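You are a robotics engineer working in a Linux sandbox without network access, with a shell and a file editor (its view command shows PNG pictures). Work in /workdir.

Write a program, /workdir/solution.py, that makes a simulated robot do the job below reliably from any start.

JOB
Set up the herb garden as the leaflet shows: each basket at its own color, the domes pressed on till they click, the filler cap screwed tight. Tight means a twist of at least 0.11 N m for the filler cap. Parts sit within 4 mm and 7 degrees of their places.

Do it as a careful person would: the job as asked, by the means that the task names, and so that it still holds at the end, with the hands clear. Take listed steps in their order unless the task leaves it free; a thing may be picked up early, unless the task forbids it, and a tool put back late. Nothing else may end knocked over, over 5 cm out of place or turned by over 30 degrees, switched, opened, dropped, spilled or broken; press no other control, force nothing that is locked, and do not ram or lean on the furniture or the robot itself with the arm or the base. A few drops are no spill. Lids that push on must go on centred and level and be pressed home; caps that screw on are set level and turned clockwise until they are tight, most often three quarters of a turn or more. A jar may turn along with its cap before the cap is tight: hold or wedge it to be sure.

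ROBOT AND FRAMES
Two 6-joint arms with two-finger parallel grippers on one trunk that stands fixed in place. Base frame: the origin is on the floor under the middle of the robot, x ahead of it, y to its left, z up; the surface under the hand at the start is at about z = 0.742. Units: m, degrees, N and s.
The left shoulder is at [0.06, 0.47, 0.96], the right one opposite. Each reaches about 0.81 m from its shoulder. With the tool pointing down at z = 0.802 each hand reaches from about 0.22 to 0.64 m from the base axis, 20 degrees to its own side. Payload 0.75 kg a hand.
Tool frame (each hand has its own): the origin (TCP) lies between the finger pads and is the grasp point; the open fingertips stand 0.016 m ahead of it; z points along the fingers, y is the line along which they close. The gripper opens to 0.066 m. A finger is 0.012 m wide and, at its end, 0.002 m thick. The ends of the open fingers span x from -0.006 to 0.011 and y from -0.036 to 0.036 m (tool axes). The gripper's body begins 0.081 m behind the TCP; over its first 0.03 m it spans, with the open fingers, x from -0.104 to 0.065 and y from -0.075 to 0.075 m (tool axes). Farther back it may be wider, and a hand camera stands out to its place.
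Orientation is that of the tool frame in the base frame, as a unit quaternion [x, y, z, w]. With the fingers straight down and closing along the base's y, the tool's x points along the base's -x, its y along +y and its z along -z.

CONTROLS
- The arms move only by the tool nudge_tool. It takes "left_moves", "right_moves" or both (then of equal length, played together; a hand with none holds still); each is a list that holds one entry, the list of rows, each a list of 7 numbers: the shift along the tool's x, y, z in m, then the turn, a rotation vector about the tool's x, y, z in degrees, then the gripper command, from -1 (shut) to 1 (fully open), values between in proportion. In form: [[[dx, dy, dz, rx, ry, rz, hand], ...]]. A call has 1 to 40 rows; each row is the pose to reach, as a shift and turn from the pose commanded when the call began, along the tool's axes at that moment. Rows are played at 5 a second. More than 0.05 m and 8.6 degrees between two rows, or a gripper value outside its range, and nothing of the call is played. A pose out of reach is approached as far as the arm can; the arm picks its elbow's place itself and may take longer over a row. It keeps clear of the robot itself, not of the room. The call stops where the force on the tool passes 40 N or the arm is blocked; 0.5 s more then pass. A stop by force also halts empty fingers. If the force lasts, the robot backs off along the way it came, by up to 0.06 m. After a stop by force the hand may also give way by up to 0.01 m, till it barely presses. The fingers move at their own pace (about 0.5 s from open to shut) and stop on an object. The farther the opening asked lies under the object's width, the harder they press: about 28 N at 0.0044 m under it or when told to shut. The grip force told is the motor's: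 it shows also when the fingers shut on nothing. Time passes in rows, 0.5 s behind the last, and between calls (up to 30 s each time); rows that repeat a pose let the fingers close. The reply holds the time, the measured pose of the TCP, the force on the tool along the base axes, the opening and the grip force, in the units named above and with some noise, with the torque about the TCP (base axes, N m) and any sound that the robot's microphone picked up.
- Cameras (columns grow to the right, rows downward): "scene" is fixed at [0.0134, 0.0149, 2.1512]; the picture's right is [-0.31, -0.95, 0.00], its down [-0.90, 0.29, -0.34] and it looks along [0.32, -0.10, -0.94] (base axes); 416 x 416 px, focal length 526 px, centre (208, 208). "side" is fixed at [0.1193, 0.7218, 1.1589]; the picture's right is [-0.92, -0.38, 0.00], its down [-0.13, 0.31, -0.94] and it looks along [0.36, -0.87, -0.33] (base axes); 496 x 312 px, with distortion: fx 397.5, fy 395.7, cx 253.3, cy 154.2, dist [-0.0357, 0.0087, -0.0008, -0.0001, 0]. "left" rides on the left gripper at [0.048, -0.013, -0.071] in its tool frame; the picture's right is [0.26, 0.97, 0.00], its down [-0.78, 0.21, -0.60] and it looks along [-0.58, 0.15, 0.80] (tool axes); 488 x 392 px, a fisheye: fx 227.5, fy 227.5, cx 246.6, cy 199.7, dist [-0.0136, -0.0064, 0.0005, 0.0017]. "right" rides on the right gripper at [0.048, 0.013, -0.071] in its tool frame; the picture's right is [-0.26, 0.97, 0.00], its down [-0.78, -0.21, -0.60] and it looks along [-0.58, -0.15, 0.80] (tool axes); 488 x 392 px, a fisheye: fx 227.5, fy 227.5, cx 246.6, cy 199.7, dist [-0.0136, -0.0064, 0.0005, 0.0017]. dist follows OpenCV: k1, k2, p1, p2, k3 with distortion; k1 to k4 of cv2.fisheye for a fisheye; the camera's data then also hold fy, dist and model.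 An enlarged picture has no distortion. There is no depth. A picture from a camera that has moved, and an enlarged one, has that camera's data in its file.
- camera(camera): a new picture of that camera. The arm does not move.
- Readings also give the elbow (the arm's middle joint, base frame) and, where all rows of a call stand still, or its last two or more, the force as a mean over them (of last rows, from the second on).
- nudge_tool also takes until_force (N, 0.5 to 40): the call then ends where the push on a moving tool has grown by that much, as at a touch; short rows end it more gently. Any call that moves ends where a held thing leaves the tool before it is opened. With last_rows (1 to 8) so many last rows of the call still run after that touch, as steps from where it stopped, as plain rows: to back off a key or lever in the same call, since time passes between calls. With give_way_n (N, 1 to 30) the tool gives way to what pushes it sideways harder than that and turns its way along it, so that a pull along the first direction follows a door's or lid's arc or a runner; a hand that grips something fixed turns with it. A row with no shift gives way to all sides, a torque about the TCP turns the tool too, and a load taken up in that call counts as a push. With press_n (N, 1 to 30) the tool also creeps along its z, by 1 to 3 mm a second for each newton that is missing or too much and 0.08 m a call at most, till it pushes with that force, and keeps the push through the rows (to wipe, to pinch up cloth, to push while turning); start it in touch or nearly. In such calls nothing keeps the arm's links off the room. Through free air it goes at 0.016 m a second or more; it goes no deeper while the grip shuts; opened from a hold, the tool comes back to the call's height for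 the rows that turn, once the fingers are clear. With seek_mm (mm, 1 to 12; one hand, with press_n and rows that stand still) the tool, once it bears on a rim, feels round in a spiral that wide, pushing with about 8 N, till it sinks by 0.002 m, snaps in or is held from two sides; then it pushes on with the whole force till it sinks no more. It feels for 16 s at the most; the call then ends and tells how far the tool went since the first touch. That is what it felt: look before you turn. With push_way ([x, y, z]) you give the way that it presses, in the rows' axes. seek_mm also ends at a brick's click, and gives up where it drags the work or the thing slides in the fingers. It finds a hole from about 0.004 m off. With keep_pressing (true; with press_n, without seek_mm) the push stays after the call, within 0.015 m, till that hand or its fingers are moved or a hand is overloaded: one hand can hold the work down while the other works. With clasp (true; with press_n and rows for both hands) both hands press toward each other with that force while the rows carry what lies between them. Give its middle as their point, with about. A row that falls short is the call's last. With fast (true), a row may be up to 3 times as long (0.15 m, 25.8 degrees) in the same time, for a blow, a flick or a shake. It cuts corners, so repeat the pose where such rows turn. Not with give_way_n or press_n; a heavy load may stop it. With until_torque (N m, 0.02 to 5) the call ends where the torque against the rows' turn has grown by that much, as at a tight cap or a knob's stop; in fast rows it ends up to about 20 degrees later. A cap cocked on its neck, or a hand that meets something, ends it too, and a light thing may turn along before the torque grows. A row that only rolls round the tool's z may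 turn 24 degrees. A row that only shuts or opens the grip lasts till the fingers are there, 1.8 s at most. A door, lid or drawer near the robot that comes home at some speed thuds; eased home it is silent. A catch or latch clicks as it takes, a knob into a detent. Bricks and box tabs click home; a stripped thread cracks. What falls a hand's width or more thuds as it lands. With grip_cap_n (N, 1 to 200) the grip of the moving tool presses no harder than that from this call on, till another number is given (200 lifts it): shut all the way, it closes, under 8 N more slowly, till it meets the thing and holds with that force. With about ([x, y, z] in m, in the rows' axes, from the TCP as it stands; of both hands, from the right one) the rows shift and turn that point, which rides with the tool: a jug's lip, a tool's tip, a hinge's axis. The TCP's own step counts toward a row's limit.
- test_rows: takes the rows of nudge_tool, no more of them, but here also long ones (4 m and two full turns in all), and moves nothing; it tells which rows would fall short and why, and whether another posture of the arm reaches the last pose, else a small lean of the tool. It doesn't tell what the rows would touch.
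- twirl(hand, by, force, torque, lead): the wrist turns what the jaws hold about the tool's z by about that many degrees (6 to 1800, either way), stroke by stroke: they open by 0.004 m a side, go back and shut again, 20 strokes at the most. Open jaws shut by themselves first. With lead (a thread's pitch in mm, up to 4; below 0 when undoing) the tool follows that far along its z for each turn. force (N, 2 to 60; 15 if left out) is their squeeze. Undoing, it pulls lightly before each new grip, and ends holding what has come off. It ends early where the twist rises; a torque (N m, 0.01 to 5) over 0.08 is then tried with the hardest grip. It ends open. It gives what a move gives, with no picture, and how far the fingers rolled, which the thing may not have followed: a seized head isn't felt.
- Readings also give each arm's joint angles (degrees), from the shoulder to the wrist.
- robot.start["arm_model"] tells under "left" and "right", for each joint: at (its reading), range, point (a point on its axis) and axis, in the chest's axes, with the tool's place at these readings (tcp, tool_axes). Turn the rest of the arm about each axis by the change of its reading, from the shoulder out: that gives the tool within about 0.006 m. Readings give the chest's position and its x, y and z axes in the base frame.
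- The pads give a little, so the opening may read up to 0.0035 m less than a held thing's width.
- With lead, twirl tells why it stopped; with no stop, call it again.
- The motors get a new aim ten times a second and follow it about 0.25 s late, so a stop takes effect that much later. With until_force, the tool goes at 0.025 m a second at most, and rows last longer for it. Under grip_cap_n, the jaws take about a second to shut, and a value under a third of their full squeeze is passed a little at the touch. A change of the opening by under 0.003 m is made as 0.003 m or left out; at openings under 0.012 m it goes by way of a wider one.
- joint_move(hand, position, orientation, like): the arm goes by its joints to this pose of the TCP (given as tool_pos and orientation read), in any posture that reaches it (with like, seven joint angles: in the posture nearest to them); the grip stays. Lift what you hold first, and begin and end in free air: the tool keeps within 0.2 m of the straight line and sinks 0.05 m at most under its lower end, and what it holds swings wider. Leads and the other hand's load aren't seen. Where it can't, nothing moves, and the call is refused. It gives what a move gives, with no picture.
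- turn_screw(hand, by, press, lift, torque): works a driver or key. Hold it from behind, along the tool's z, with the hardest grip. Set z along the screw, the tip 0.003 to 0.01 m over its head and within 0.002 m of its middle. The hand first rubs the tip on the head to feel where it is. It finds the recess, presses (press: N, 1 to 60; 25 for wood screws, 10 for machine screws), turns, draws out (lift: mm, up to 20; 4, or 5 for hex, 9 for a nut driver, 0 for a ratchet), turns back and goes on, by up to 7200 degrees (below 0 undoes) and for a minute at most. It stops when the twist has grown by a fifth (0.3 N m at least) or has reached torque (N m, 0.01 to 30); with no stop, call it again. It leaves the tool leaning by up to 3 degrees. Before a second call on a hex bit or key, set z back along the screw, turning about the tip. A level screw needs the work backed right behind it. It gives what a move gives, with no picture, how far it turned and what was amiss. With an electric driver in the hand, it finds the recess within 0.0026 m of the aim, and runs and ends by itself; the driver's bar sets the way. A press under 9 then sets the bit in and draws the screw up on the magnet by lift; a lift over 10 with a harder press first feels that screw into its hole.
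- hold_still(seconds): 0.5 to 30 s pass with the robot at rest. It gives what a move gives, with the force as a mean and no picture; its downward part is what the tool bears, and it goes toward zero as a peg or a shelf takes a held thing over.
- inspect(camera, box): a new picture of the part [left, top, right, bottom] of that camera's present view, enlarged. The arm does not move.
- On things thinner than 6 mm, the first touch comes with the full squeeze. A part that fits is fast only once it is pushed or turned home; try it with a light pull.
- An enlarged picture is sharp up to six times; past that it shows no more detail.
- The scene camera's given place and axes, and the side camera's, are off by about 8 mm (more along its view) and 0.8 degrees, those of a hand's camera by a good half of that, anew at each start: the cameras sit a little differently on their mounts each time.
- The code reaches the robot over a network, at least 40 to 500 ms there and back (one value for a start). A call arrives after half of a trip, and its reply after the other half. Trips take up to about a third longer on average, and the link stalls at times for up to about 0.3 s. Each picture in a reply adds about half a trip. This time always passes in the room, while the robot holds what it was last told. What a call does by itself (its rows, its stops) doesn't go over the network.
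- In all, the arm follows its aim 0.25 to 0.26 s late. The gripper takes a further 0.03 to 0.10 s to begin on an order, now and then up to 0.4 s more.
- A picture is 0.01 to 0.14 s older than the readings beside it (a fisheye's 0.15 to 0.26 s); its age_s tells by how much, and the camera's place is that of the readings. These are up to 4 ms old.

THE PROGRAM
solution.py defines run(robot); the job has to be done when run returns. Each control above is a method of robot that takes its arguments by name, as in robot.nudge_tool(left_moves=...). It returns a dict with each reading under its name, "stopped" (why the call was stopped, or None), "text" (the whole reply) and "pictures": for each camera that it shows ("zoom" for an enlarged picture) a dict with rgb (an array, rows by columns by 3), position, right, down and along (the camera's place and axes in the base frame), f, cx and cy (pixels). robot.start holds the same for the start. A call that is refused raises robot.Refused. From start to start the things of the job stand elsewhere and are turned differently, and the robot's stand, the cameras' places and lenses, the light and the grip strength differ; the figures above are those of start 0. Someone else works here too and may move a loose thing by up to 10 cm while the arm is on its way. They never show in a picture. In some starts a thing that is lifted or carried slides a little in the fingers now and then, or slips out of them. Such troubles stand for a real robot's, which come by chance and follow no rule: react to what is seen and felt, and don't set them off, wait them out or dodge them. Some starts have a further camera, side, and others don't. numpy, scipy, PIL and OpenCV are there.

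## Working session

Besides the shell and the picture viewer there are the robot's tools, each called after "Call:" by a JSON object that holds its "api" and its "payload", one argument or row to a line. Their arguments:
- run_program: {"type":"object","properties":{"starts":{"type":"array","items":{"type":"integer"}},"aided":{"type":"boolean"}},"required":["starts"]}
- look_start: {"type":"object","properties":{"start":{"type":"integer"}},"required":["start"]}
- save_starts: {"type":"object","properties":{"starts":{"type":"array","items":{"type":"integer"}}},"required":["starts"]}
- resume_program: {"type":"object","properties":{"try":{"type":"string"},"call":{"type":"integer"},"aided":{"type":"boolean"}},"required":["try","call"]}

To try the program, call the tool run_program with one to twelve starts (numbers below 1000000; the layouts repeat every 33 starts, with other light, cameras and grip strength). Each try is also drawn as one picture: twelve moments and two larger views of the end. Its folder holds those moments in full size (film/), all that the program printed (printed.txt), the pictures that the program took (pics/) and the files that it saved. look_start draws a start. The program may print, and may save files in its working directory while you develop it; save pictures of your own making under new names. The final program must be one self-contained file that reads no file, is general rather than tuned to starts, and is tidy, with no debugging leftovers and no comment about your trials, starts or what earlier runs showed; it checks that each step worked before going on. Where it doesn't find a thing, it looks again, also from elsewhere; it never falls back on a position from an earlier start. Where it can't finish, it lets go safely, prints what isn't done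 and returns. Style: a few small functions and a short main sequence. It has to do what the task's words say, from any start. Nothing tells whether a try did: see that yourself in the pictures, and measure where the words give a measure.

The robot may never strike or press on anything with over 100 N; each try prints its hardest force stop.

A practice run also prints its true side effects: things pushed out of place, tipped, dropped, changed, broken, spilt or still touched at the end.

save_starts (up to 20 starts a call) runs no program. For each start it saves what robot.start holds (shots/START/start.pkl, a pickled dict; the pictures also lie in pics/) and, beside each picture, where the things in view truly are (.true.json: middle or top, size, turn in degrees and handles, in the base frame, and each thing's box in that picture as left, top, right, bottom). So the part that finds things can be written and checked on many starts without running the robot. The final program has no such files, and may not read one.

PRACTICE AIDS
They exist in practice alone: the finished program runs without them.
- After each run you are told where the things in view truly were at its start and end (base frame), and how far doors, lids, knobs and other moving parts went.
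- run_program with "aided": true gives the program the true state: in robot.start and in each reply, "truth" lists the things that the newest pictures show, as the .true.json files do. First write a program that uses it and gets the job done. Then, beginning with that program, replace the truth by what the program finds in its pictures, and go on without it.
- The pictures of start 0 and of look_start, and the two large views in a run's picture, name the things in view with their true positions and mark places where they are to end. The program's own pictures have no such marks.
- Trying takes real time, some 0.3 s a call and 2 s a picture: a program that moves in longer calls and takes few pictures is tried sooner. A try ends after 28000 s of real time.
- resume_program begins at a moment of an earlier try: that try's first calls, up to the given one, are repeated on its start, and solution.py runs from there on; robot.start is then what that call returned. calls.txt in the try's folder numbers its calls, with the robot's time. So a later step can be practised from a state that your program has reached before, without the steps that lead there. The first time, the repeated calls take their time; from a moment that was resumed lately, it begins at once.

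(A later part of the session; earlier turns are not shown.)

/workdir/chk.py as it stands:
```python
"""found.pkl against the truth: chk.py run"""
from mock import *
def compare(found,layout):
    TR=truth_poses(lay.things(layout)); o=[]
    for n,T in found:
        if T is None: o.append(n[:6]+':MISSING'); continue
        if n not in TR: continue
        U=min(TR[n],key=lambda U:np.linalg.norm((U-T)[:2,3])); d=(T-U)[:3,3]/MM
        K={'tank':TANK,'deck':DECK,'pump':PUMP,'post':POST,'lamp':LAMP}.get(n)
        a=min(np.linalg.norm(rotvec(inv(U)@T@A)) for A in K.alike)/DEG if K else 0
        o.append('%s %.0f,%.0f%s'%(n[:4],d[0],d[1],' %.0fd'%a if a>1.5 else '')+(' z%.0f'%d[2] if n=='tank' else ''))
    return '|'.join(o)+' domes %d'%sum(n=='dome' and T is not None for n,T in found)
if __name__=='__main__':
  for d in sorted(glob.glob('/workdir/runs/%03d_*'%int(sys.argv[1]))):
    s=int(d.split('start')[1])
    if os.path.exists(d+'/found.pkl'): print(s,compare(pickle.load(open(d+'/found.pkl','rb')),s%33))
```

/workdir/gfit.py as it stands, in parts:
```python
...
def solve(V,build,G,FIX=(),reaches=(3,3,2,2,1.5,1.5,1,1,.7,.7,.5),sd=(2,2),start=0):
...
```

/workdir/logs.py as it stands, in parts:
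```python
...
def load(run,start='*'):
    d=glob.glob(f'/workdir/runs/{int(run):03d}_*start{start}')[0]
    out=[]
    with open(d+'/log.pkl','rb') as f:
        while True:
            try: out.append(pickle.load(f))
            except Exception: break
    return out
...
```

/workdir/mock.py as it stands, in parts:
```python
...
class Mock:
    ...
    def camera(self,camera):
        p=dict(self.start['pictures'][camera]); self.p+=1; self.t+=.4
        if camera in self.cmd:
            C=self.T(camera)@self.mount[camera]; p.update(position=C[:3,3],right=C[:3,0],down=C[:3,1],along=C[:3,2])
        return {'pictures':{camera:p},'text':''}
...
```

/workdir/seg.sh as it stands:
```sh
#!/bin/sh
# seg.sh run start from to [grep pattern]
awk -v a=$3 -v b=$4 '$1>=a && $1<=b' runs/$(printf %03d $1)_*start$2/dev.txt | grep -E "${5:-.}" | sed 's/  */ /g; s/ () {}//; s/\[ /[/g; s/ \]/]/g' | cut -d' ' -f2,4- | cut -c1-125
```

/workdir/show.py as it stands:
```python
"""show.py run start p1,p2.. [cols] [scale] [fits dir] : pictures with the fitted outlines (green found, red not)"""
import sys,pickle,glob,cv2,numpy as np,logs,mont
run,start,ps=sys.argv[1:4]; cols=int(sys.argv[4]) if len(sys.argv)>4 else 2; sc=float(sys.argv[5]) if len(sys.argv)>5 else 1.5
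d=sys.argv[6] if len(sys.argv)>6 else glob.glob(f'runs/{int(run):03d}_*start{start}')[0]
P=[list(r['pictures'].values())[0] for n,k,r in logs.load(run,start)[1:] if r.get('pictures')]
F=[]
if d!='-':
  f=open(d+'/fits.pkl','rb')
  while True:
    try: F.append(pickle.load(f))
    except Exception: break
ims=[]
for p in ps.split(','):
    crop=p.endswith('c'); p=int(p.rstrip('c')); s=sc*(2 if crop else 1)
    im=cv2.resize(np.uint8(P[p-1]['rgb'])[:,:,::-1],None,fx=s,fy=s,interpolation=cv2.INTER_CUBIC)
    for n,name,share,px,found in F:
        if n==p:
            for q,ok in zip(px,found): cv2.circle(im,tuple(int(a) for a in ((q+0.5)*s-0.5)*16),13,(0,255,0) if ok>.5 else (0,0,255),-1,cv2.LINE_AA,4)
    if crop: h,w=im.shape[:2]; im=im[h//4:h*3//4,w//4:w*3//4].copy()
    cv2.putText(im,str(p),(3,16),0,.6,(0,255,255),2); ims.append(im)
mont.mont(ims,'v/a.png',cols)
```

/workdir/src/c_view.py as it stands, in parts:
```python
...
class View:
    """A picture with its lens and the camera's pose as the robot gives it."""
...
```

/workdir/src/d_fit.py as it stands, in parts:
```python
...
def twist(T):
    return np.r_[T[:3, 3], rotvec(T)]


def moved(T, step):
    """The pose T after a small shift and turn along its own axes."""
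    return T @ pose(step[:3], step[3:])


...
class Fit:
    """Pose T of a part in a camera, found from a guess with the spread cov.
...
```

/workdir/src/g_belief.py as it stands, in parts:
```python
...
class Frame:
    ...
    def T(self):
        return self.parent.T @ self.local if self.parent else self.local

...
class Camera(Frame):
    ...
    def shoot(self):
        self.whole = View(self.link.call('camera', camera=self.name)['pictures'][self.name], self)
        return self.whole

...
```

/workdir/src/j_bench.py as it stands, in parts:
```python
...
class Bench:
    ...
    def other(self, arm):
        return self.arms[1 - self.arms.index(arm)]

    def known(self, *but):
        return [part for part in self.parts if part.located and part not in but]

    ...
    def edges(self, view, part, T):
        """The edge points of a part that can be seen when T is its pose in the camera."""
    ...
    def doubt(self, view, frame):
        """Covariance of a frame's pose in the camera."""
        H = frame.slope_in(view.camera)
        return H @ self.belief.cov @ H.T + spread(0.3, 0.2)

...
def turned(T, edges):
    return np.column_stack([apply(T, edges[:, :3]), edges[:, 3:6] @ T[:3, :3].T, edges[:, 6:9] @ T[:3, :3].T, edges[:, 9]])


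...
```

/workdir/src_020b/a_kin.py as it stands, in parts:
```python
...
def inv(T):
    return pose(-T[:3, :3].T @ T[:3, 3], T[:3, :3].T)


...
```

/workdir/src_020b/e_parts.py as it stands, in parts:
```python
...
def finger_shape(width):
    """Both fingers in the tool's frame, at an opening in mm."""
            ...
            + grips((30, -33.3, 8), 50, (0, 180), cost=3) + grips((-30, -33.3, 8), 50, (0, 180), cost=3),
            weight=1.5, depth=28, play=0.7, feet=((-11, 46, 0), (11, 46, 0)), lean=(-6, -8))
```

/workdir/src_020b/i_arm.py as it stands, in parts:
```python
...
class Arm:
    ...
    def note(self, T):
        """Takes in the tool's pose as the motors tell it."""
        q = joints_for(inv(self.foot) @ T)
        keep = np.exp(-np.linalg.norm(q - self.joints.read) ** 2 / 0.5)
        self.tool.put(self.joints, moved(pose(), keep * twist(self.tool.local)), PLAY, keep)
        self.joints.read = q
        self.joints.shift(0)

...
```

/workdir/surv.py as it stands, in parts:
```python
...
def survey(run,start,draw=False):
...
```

```bash
cd /workdir && sed -i 's/weight=1.5, depth=28/weight=1.5, depth=26/' src/e_parts.py; sed -i 's/runs\/$(printf %03d $1)/runs\/$(printf %03d ${1#0})/' seg.sh; for s in 55 57 59; do grep -B22 "shifted too far" runs/021_start$s/dev.txt | grep -E "PLAN|TROUBLE|grip|LOWER|line" | sed 's/  */ /g' | cut -c1-130; done; grep -B12 "passed its limit" runs/021_start59/dev.txt | grep -E "PLAN|TROUBLE|grip|LOWER|line|travel"| sed 's/  */ /g' | cut -c1-130; echo; grep -B25 -A12 "does not show in its" runs/021_start60/dev.txt | grep -E "PLA|TROUBLE|grip|LOWER|line|lamp|post"| sed 's/  */ /g' | cut -c1-130 | head -40; sed 's/  */ /g' runs/021_start56/dev.txt | cut -c1-130 | tail -22; python3 shw.py 3 1.2 21:56:1,9,10,11,12,13
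```

```text
 789 1306 p342 LOWER 22 beside 1.2 above 28.0 [-1.2 0.8 27.4 0.6 0.5 -1.1] (0,)
 790 1310 p342 TROUBLE it has shifted too far in the fingers
 800 1316 p343 line right miss [ 0.05 0.04 -2.61] [-0.01 0.15 -0.01] F [-0.9, -0.3, -2.4] w 30.1 None
 802 1316 p345 LOWER 33 beside 2.2 above 32.0 [11.7 -0. 36.8 -8.4 7.7 3. ] ()
 802 1316 p345 TROUBLE it has shifted too far in the fingers
1099 1730 p520 LOWER 22 beside 2.0 above 29.2 [-1.4 0.8 28.5 0.8 0.9 0. ] (0,)
1100 1734 p520 TROUBLE it has shifted too far in the fingers
 946 1519 p432 LOWER 0 beside 3.1 above 2.7 [-2.5 0.3 -0. 3. 3.1 -0.8] (12,)
 946 1519 p432 TROUBLE it does not go down
 949 1525 p432 TROUBLE stopped in row 7 (right hand): the force on the tool passed its limit at 40 N (the readings are from after 

1004 1562 p478 fit left lamp 0.89 225 m 2.12 [-0.1 0. -0.3 -0.2 0.1 0. ]
1004 1562 p478 LOWER 5 beside 1.2 above 6.8 [-0.7 0.6 6.6 0.2 0.2 0.2] (0,)
1005 1565 p478 line right miss [0.05 0. 1.1 ] [ 0.22 -0.16 0.35] F [2.1, 0.9, 3.5] w 49.3 1
1006 1565 p479 fit right lamp 0.97 149 m 2.15 [ 0. 0. 0.1 0.2 -0. 0. ]
1007 1565 p480 fit left post 1.00 42 m 1.65 [-0.1 -0.4 -0. 0. -0. 0. ]
1007 1565 p480 fit left lamp 0.88 227 m 2.11 [-0.2 -0.1 -0.2 -0.2 0.1 -0. ]
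1007 1565 p480 LOWER -0 beside 0.9 above 1.9 [-0.5 0.3 1.7 0.3 0.2 0.3] (1,)
1008 1568 p480 grip (0.0593,) w 59.4 0.0
1010 1570 p481 fit right lamp 1.00 225 m 2.21 [ 0.7 -3.1 -2.4 3.8 0.2 0.2]
1010 1570 p481 TROUBLE it does not show in its place
1017 1586 p482 fit right post 0.89 29 m 0.69 [-1.8 -0.9 -1.2 -1. -2.2 0.7]
1017 1586 p482 fit right lamp 0.88 247 m 1.98 [ 1.5 0.4 -0.2 -0.8 0.7 -0.7]
1057 1646 p505 fit left post 1.00 41 m 1.62 [ 0.2 0.3 -0. -0.2 0. -0.2]
1057 1646 p505 fit left lamp 0.93 165 m 2.01 [-0.1 -0.1 -0.1 -0. 0.1 0.1]
1057 1646 p505 LOWER 0 beside 1.1 above 1.9 [-0.1 0.9 1.6 0.3 0. -0.1] (1,)
1058 1650 p505 grip (0.0401,) w 40.2 0.1
1060 1652 p506 fit right lamp 0.98 77 m 1.72 [ 0.6 -3.8 -1.6 4.2 0.6 0.6]
1060 1652 p506 TROUBLE it does not show in its place
1067 1668 p507 fit right post 0.93 31 m 0.77 [-1.3 -0.9 -0. 0.4 -0.4 0.6]
1067 1668 p507 fit right lamp 0.85 244 m 1.92 [ 1.4 0.4 -0.8 -1.1 0.3 -0.5]
1103 1721 p528 fit left post 1.00 40 m 1.59 [ 0.1 0.1 -0. -0.1 0. -0.1]
1103 1721 p528 fit left lamp 0.93 163 m 2.01 [-0. 0.2 -0.1 -0. 0.1 0.1]
1103 1721 p528 LOWER -0 beside 0.4 above 1.9 [ 0.2 0.1 1.6 0.3 -0.1 -0.2] (1,)
1104 1724 p528 grip (0.0401,) w 40.2 0.0
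1106 1726 p529 fit right lamp 0.98 80 m 1.72 [ 0.7 -2.9 -1.3 4. 0.5 0.6]
1106 1726 p529 TROUBLE it does not show in its place
1113 1742 p530 fit right post 0.97 29 m 0.84 [-1.2 -0.5 2.3 0.1 -0.8 0.8]
1113 1742 p530 fit right lamp 0.89 245 m 2.02 [ 1.3 0.1 -0.8 -1.1 0.5 -0.7]
 14 13 p8 fit scene sponge 0.99 72 m 1.26 [ 8.2 -4.5 -6. -0.1 -0.1 -0. ]
 14 13 p8 fit scene sponge 0.98 76 m 1.36 [ 8.9 -2.8 -8.4 -0.1 -0.1 -0.2]
 14 13 p8 fit scene sponge 0.98 72 m 1.27 [ 9.3 -4.4 -10.8 -0.2 -0.2 0. ]
 14 13 p8 fit scene sponge 0.98 76 m 1.32 [ 10.5 0.9 -11.1 -0.1 -0.1 -0.3]
 14 13 p8 fit scene dome 0.93 102 m 0.81 [10.2 -5.2 -5. -0.4 -0.5 -0. ]
 14 13 p8 fit scene dome 0.91 102 m 0.84 [10.7 -7.3 3.1 -0.3 -0.5 -0.1]
 14 13 p8 fit scene dome 0.93 102 m 0.78 [11.8 -9.3 5.9 -0.3 -0.5 -0.1]
 14 13 p8 fit scene dome 0.88 103 m 0.78 [11. -9. 4.2 -0.4 -0.5 -0. ]
 14 13 p8 fit scene dome 0.84 102 m 0.71 [ 8.9 -2.4 -8.4 -0.3 -0.5 0. ]
 15 25 p8 travel left [0.34 0.04 0.98] miss [-0.95 -1.8 0.85] q [-57. 34. 55. -0. 91. -0.]
 16 25 p9 fit left tank 0.24 1448 m 0.93 [14.1 24.5 21.7 5.1 -1.7 -2.1]
 17 30 p9 travel left [0.34 0.32 0.94] miss [-1.78 -0.47 -0.75] q [-28. -2. 117. 0. 66. -0.]
 18 30 p10 fit left tank 0.37 966 m 1.03 [-10.8 -25.2 -25.5 1.1 2. -4. ]
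 19 35 p10 travel left [0.39 0.31 0.9 ] miss [-2.2 0.07 -1.38] q [-20. 12. 106. -14. 69. -55.]
 20 35 p11 fit left tank 0.32 531 m 0.59 [-13.1 -28.6 -10.3 3.5 1. -4. ]
 21 40 p11 travel left [ 0.31 -0.05 0.92] miss [-0.09 -1.25 -2.41] q [-71. 43. 55. 19. 75. -68.]
 22 40 p12 fit left tank 0.39 1145 m 1.48 [ 5.5 22.7 11.2 3. 1.2 -4.1]
 23 45 p12 travel left [0.41 0.03 0.89] miss [ 0.67 1.11 -1.27] q [-45. 34. 77. -21. 52. 52.]
 24 45 p13 fit left tank 0.28 887 m 0.92 [-7.2 4.2 -9.7 4.6 2. -3.5]
 24 45 p13 TROUBLE the left camera does not show the parts
 27 55 p13 travel left [0.21 0.58 1.08] miss [-1.6 0.5 1.2] q [ 37. -33. 116. 0. 97. 2.]
 27 55 p13 END cpu 11
```

View /workdir/v/a.png

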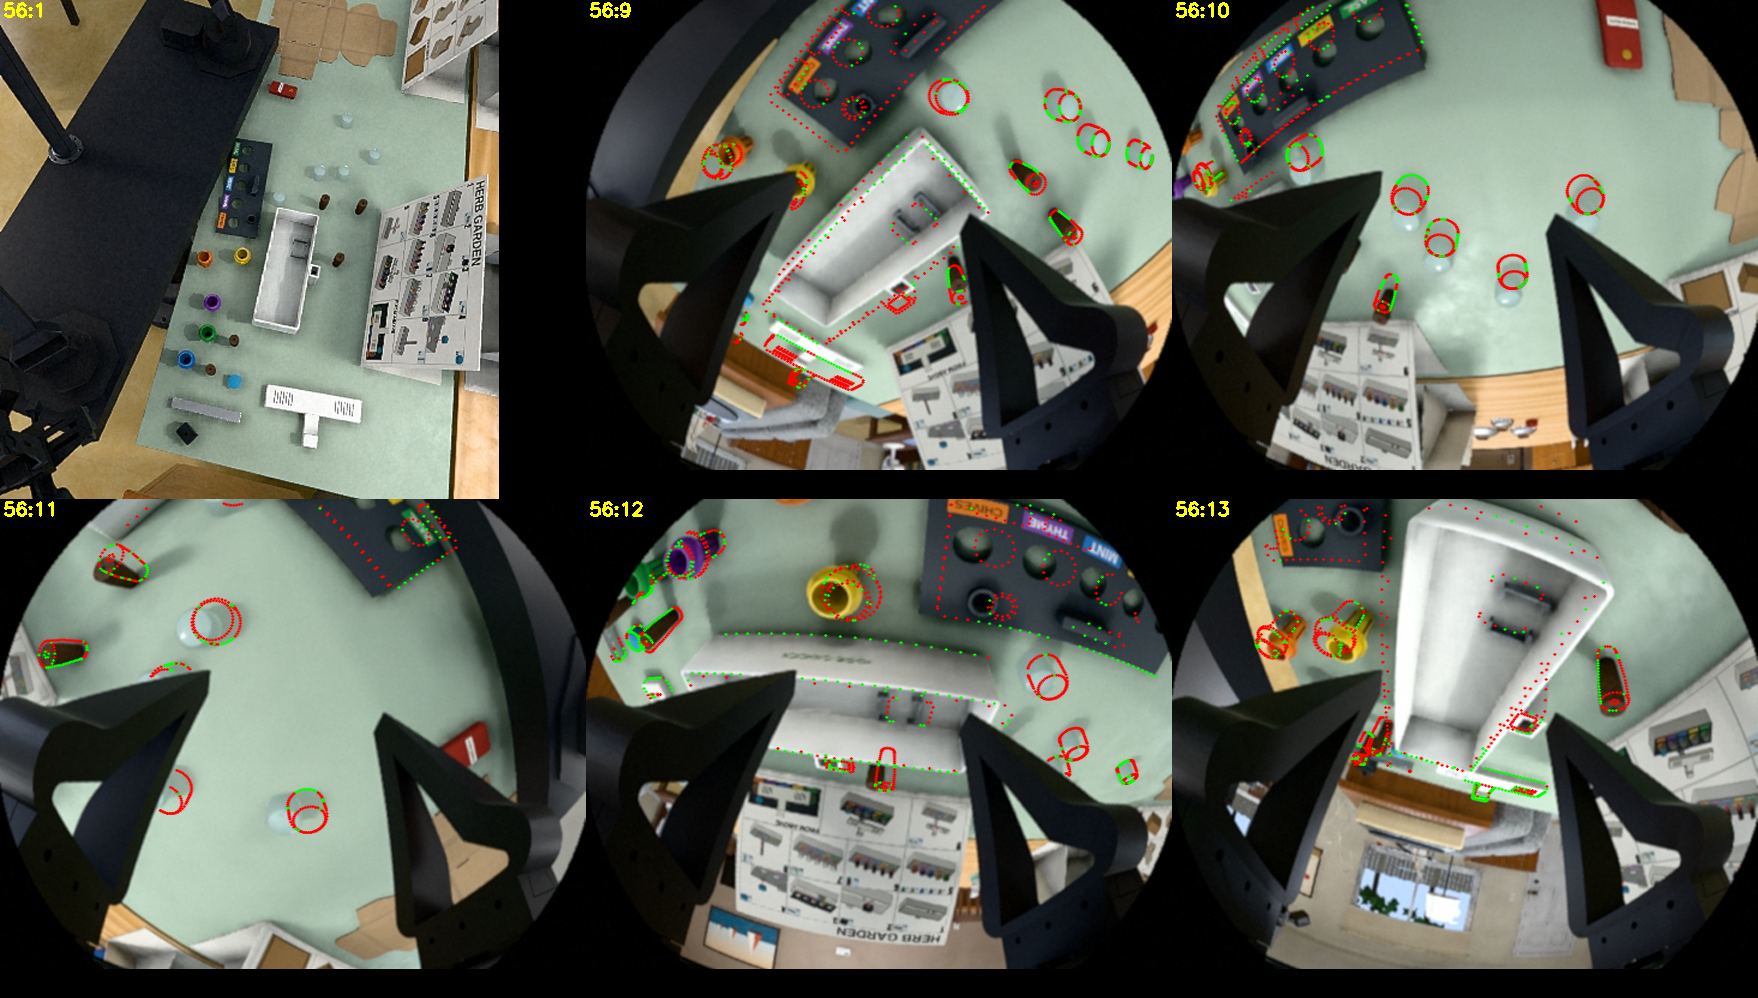

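```bash
cd /workdir && cat > t.py <<'E'
from surv import *
def ori(run,st,variants):
    b,c,v=survey(run,st); L=logs.load(run,st)
    for arm in b.arms:
      for pic in [r['pictures'][arm.name] for n,k,r in L[1:] if n=='camera' and k['camera']==arm.name][:3]:
        view=View(pic,arm.camera); arm.note(view.given@inv(arm.mount)); arm.camera.fingers=finger_shape(66)
        o=b.other(arm); o.note(o.home)
        parts=b.known(b.leaflet); layout=[(p,inv(parts[0].T)@p.T) for p in parts]
        edges_at=lambda T: np.vstack([turned(U,b.edges(view,p,T@U)) for p,U in layout])
        cov=b.doubt(view,parts[0]); guess=inv(view.T)@parts[0].T; edges=edges_at(guess); e=lambda T: edges[::len(edges)//300+1]
        out=[]
        for n,scale,sub,rounds in variants:
            g=guess; rng=np.random.default_rng(0)
            for r in range(rounds):
                fits=[Fit(view,parts[0],e,moved(g,s*(k>0)*scale),cov/sub) for k,s in enumerate(rng.multivariate_normal(np.zeros(6),cov,n))]
                f=max(fits,key=lambda f:f.merit); g=f.T
            off=twist(inv(guess)@g); out.append('%.2f(%d) %.1fsd'%(f.share,sum(x.share>.6 for x in fits),np.sqrt(off@np.linalg.solve(cov,off))))
        print(st,arm.name,*out,sep=' | ')
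V=[(40,1,8,1),(40,1,2,1),(40,1,1,1),(40,1.5,2,1),(14,.7,2,3)]
ori(21,56,V); ori(18,41,V); ori(20,46,V)
E
time python3 t.py
```

```text
56 | left | 0.37(0) 2.3sd | 0.61(1) 2.4sd | 0.77(9) 2.7sd | 0.44(0) 3.0sd | 0.76(11) 2.7sd
56 | left | 0.31(0) 2.3sd | 0.79(4) 2.8sd | 0.79(10) 2.8sd | 0.80(1) 2.7sd | 0.79(9) 2.9sd
56 | left | 0.45(0) 2.3sd | 0.75(4) 2.7sd | 0.78(8) 2.8sd | 0.74(1) 2.6sd | 0.76(8) 3.0sd
41 | left | 0.77(2) 2.2sd | 0.77(6) 2.2sd | 0.78(9) 2.2sd | 0.78(2) 2.2sd | 0.78(11) 2.2sd
41 | left | 0.65(3) 2.0sd | 0.81(8) 2.2sd | 0.80(20) 2.3sd | 0.80(4) 2.3sd | 0.80(14) 2.3sd
41 | left | 0.86(5) 2.0sd | 0.91(20) 2.3sd | 0.91(25) 2.3sd | 0.89(8) 2.4sd | 0.92(13) 2.4sd
41 | right | 0.50(0) 1.9sd | 0.74(10) 1.5sd | 0.75(20) 1.5sd | 0.76(3) 1.5sd | 0.75(12) 1.5sd
41 | right | 0.78(5) 1.7sd | 0.78(21) 1.8sd | 0.78(25) 1.8sd | 0.78(7) 1.8sd | 0.79(13) 1.8sd
41 | right | 0.80(6) 1.7sd | 0.82(15) 1.7sd | 0.83(29) 1.7sd | 0.82(7) 1.7sd | 0.82(13) 1.7sd
46 | left | 0.51(0) 2.2sd | 0.77(1) 2.6sd | 0.79(6) 2.8sd | 0.43(0) 3.2sd | 0.78(11) 2.9sd
46 | left | 0.85(3) 2.6sd | 0.85(5) 2.7sd | 0.85(7) 2.7sd | 0.85(2) 2.7sd | 0.86(11) 2.8sd
46 | left | 0.70(1) 2.2sd | 0.85(10) 3.1sd | 0.85(17) 3.1sd | 0.85(5) 3.1sd | 0.84(13) 3.2sd
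46 | right | 0.85(5) 1.0sd | 0.84(21) 1.0sd | 0.84(32) 1.0sd | 0.84(6) 1.0sd | 0.83(14) 1.1sd
46 | right | 0.84(3) 1.1sd | 0.85(14) 1.1sd | 0.85(25) 1.1sd | 0.85(3) 1.1sd | 0.85(11) 1.1sd
46 | right | 0.87(5) 1.2sd | 0.88(19) 1.2sd | 0.88(29) 1.1sd | 0.88(6) 1.1sd | 0.88(13) 1.2sd
real	1m10.975s
user	1m10.411s
sys	0m0.626s
```

```bash
cd /workdir && ls && wc -l src/*
```

```text
__pycache__
an1.py
an3.py
an4.py
armfit.pkl
armfit.py
armfit2.py
armfit3.py
bed.py
boxfit.py
build.sh
chk.py
cmds.py
diag.py
dump.py
ed.py
ev.py
ev2.py
exp1.py
exp2.py
exp3.py
extra.pkl
fing.pkl
fing.py
fing2.py
geo.py
geo0.pkl
geo1.pkl
geo1a.pkl
geo2.py
geo_init.py
gfit.py
lay.py
lib.py
logs.py
low.sh
maps.py
mock.py
mock_patch.py
mockall.sh
mont.py
obs
pics
rall.sh
replay.py
rp
runs
seg.sh
shots
show.py
shw.py
solution.py
src
src_014
src_020b
start0
sum.sh
surv.py
t.py
t2.py
v
x.py
x1.py
x2.py
   57 src/a_kin.py
  145 src/b_shape.py
  102 src/c_view.py
  114 src/d_fit.py
   84 src/dev.py
  206 src/e_parts.py
   55 src/f_chain.py
  176 src/g_belief.py
  118 src/h_map.py
  154 src/i_arm.py
  160 src/j_bench.py
  140 src/k_plan.py
  117 src/l_look.py
  226 src/m_handle.py
   85 src/n_finish.py
   76 src/y_main.py
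 2015 total
```

```bash
cd /workdir && cat src/m_handle.py
```

```text
# ---------------------------------------------------------------- taking and placing

class Seat:
    """Where a part belongs: a place on a holder. The part is let go so far above it, in mm, and maybe fastened."""

    def __init__(self, holder, place, above=0, fasten=None):
        self.holder, self.local, self.above, self.fasten = holder, pose(np.array(place) * MM), above * MM, fasten

    @property
    def T(self):
        return self.holder.T @ self.local

    def holds(self, part):
        T = max(inv(self.T) @ part.T @ part.kind.alike, key=np.trace)
        gap = apply(T, part.kind.middle) - part.kind.middle
        angle = np.linalg.norm(rotvec(T)[:2 if part.kind.round else 3])
        return (part.parent is self.holder and np.hypot(*gap[:2]) < 3.5 * MM and angle < 6 * DEG
                and gap[2] < 2.5 * MM + min(self.above, 2 * MM))


def misfit(part, T):
    """How far the part's feet are beside and above their places at the pose T."""
    gaps = apply(part.T, part.kind.feet) - apply(T, part.kind.feet)
    return np.hypot(*gaps.T[:2]).max(), gaps[:, 2].max()


def reach_for(bench, arm, part, hold, width):
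    """Brings the open fingers to both sides of a part."""
    def miss():
        return np.abs(apply(inv(arm.tool.T) @ part.T @ hold, TIP) - TIP).max()
    call_up(bench, arm)
    arm.opening = min(width + 3 * SPARE, OPEN)
    travel(bench, arm, arm.above(part.T @ hold, 0.05))
    if not look(bench, arm, part):
        part.missed.append(part.T)
        raise Trouble('it is not where it was')
    arm.opening = min(width + SPARE, OPEN)
    arm.line(raised(part.T @ hold, 0.025))
    for allowed in (1.8, 1.8, 2.5, 3.5):
        arm.line(part.T @ hold, push=0)
        if not look(bench, arm, part) or miss() > 11 * MM:
            break
        if miss() < allowed * MM:
            return
    raise Trouble('it is not between the fingers')


def take(bench, arm, part, grip, hold):
    part.slide(1.5, 1)
    part.tried.append(grip)
    reach_for(bench, arm, part, hold, grip.width)
    arm.grip(0, part.kind.squeeze)
    if abs(arm.width - grip.width) > 7 * MM:
        raise Trouble('the fingers did not close on it')
    arm.load, arm.hold = part, grip
    part.attach(arm.tool, 1.5, 3)
    if overhang(part):
        arm.line(pose((overhang(part), 0, 4 * MM)) @ arm.tool.T, push=0)
    arm.rise(0.04)
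    watch(bench, arm)


def watch(bench, arm):
    """Looks at the garden and at the part in the hand, which may have slid; returns what is seen."""
    if not arm.holding:
        raise Trouble('it slipped out of the hand')
    arm.load.loosen(arm.load.jolt() / 50)
    bench.tank.slide(0.3, 0.1)
    seen, helper = look(bench, arm, arm.load, *garden(bench)), bench.other(arm)
    if helper.gaze:
        seen += seen_in(bench, helper.camera.zoom(*helper.gaze), garden(bench) + [arm.load])
    return set(seen)


def can_hold(bench, arm, poses):
    """Whether the hand can have its load at these poses, however that has turned in the fingers."""
    part, tools = arm.load, poses @ inv(arm.load.local)
    turn = min(np.linalg.norm(rotvec(T)) for T in part.local @ part.kind.alike @ arm.hold.T)
    return (turn < 35 * DEG and within_limits(arm.aim(tools)).all()
            and bench.hand_room(tools, arm.width, bench.things(part)).min() > -6 * MM)


def lower(bench, arm, poses, push=None):
    """Takes the held part through these poses and tells how far it ends from the last one."""
    if not can_hold(bench, arm, poses):
        raise Trouble('it has shifted too far in the fingers')
    arm.line(*poses @ inv(arm.load.local), push=push)
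    if arm.load not in watch(bench, arm) and arm.load not in watch(bench, arm):
        raise Trouble('it does not show in the hand')
    return misfit(arm.load, poses[-1])


def bring(bench, arm, seat):
    """Carries the part over its seat, turned the way that suits the arm best."""
    part = arm.load
    costs = options(bench, part, seat.T, part.kind.depth + 0.01, [arm.hold])[1][bench.arms.index(arm), 0]
    nominal = inv(part.kind.alike[costs.argmin()] @ arm.hold.T)
    part.attach(arm.tool, 1, 1.5, arm.tool.T @ max(part.local @ part.kind.alike, key=lambda T: (T * nominal).sum()))
    travel(bench, arm, arm.above(seat.T @ inv(part.local), part.kind.depth + 0.025))
    if not watch(bench, arm) > {part} or part.kind.play < MM:
        call_helper(bench, arm, seat)
        if not watch(bench, arm) > {part}:
            raise Trouble('it or its place does not show')


def call_helper(bench, arm, seat):
    kind, helper = arm.load.kind, bench.other(arm)
    if not helper.gaze:
        look_on(bench, helper, apply(seat.T, kind.feet.mean(0) + (kind.depth + 0.01) * Z), 0.1)


def swoop(kind, way):
    """Poses from the seat by which a part comes in, leaning, along a way: its low edge catches and guides it."""
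    foot, tilt = kind.feet.mean(0), cross(Z, way * kind.lean)
    marks = ((-2, 4 + 3 * tilt.any(), 1), (-2, 1.5, 1), (1.5, -0.5, 1), (1.5, -3, 0.5), (0, -6, 0))
    return np.array([pose(foot + along * MM * way * tilt.any() + max(kind.depth + height * MM, -MM) * Z, share * tilt)
                     @ pose(-foot) for along, height, share in marks])


def enter(bench, arm, seat):
    """Lines the part up just over its seat and tries whether it goes in: from each side, in the end also round about."""
    kind = arm.load.kind
    out = unit(apply(inv(seat.T), arm.foot[:3, 3]) * (-1, -1, 0))
    swoops = [swoop(kind, apply(T, out if kind.round else np.sign(out))) for T in turns(4)]
    swoops = [poses for poses in swoops if can_hold(bench, arm, seat.T @ poses)] + [swoop(kind, 0 * X)]
    for k, poses in zip(range(14), cycle(swoops)):
        poses = pose(0.2 * kind.play * max(k - 4, 0) * rot(2.4 * k * Z) @ X) @ poses
        for _ in range(3):
            if lower(bench, arm, seat.T @ poses[:1])[0] < kind.play:
                break
        if lower(bench, arm, seat.T @ poses[1:], 0)[1] < 2.7 * MM:
            return
        arm.rise(7 * MM)
        call_helper(bench, arm, seat)
    raise Trouble('it does not go in')


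def sink(bench, arm, seat):
    """Lowers the part home, pushing harder where it sticks."""
    for push in (0, 1, 2, 3, 5, 8, 12, None):
        above = misfit(arm.load, seat.T)[1]
        if above < seat.above + 2 * MM:
            return
        if push is None:
            raise Trouble('it does not go down')
        lower(bench, arm, raised(seat.T, max(above - 25 * arm.load.kind.play, seat.above))[None], push)


def release(bench, arm, holder, fall=0):
    """Lets go, draws the hand back and tells whether the part is seen where it was put."""
    part, arm.load = arm.load, None
    part.attach(holder, (1.5, 1.5, 3), 3, raised(part.T, -fall))
    arm.grip(arm.width + SPARE)
    arm.rise(0.04)
    return part in look(bench, arm, *garden(bench), part)


def set_down(bench, arm, T):
    """Puts the held part on the table at the pose T."""
    part = arm.load
    tools, costs = options(bench, part, T, 0.03, arm.holds())
    tool = tools[cheapest(costs[bench.arms.index(arm)])]
    travel(bench, arm, arm.above(tool, 0.03))
    watch(bench, arm)
    arm.line(raised(tool, apply(T, part.kind.middle)[2] - apply(tool @ part.local, part.kind.middle)[2] - MM), push=0)
    release(bench, arm, bench.table)


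def move(bench, part, seat):
    """Brings a part to its seat, or first to another place on the table where one grip will not do."""
    arm, grip, hold, stopover = plan(bench, part, seat.T)
    take(bench, arm, part, grip, hold)
    if stopover is not None:
        return set_down(bench, arm, stopover)
    bring(bench, arm, seat)
    enter(bench, arm, seat)
    sink(bench, arm, seat)
    if not (release(bench, arm, seat.holder, seat.above) and seat.holds(part)):
        raise Trouble('it does not show in its place')


def hemmed_in(bench, part):
    """Whether a part will be much harder to reach once the garden before it has grown."""
    grown = [(Shape(box(-150, 150, -55, 55, 0, 100)), bench.tank.T)]
    now, later = (options(bench, part, part.T, 0.03, obstacles=things)[1].min() for things in ([], grown))
    return later > max(now + 3, 12)


def fetch(bench, part):
    """Moves a part to a free place on the table."""
    tools, costs = options(bench, part, part.T, 0.03)
    a, g, k = cheapest(costs)
    take(bench, bench.arms[a], part, part.kind.grips[g], inv(part.T) @ tools[g, k])
    set_down(bench, bench.arms[a], free_place(bench, bench.arms[a]))
    return True


def free_hands(bench):
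    """Puts down what the hands still hold and lifts them clear."""
    for arm in bench.arms:
        if arm.load and not arm.holding:
            arm.load.lose()
            arm.load = None
        if not arm.load and arm.opening == 0:
            arm.grip(arm.width + SPARE)
        if not parked(arm):
            arm.rise(0.03 + (arm.load.kind.depth if arm.load else 0))
            arm.reset()
        if arm.load:
            set_down(bench, arm, free_place(bench, arm))


def find_again(bench, part, seat=None):
    """Looks for a part in its seat and on the table."""
    if seat and part.parent is seat.holder and shows(bench, part):
        return
    part.lose()
    find_garden(bench)
    bench.find(bench.overview(), [part])
    if seat and not part.located:
        part.attach(seat.holder, (1.5, 1.5, 3), 3, seat.T)
        if not shows(bench, part):
            part.lose()
    sweep(bench, [part])
```

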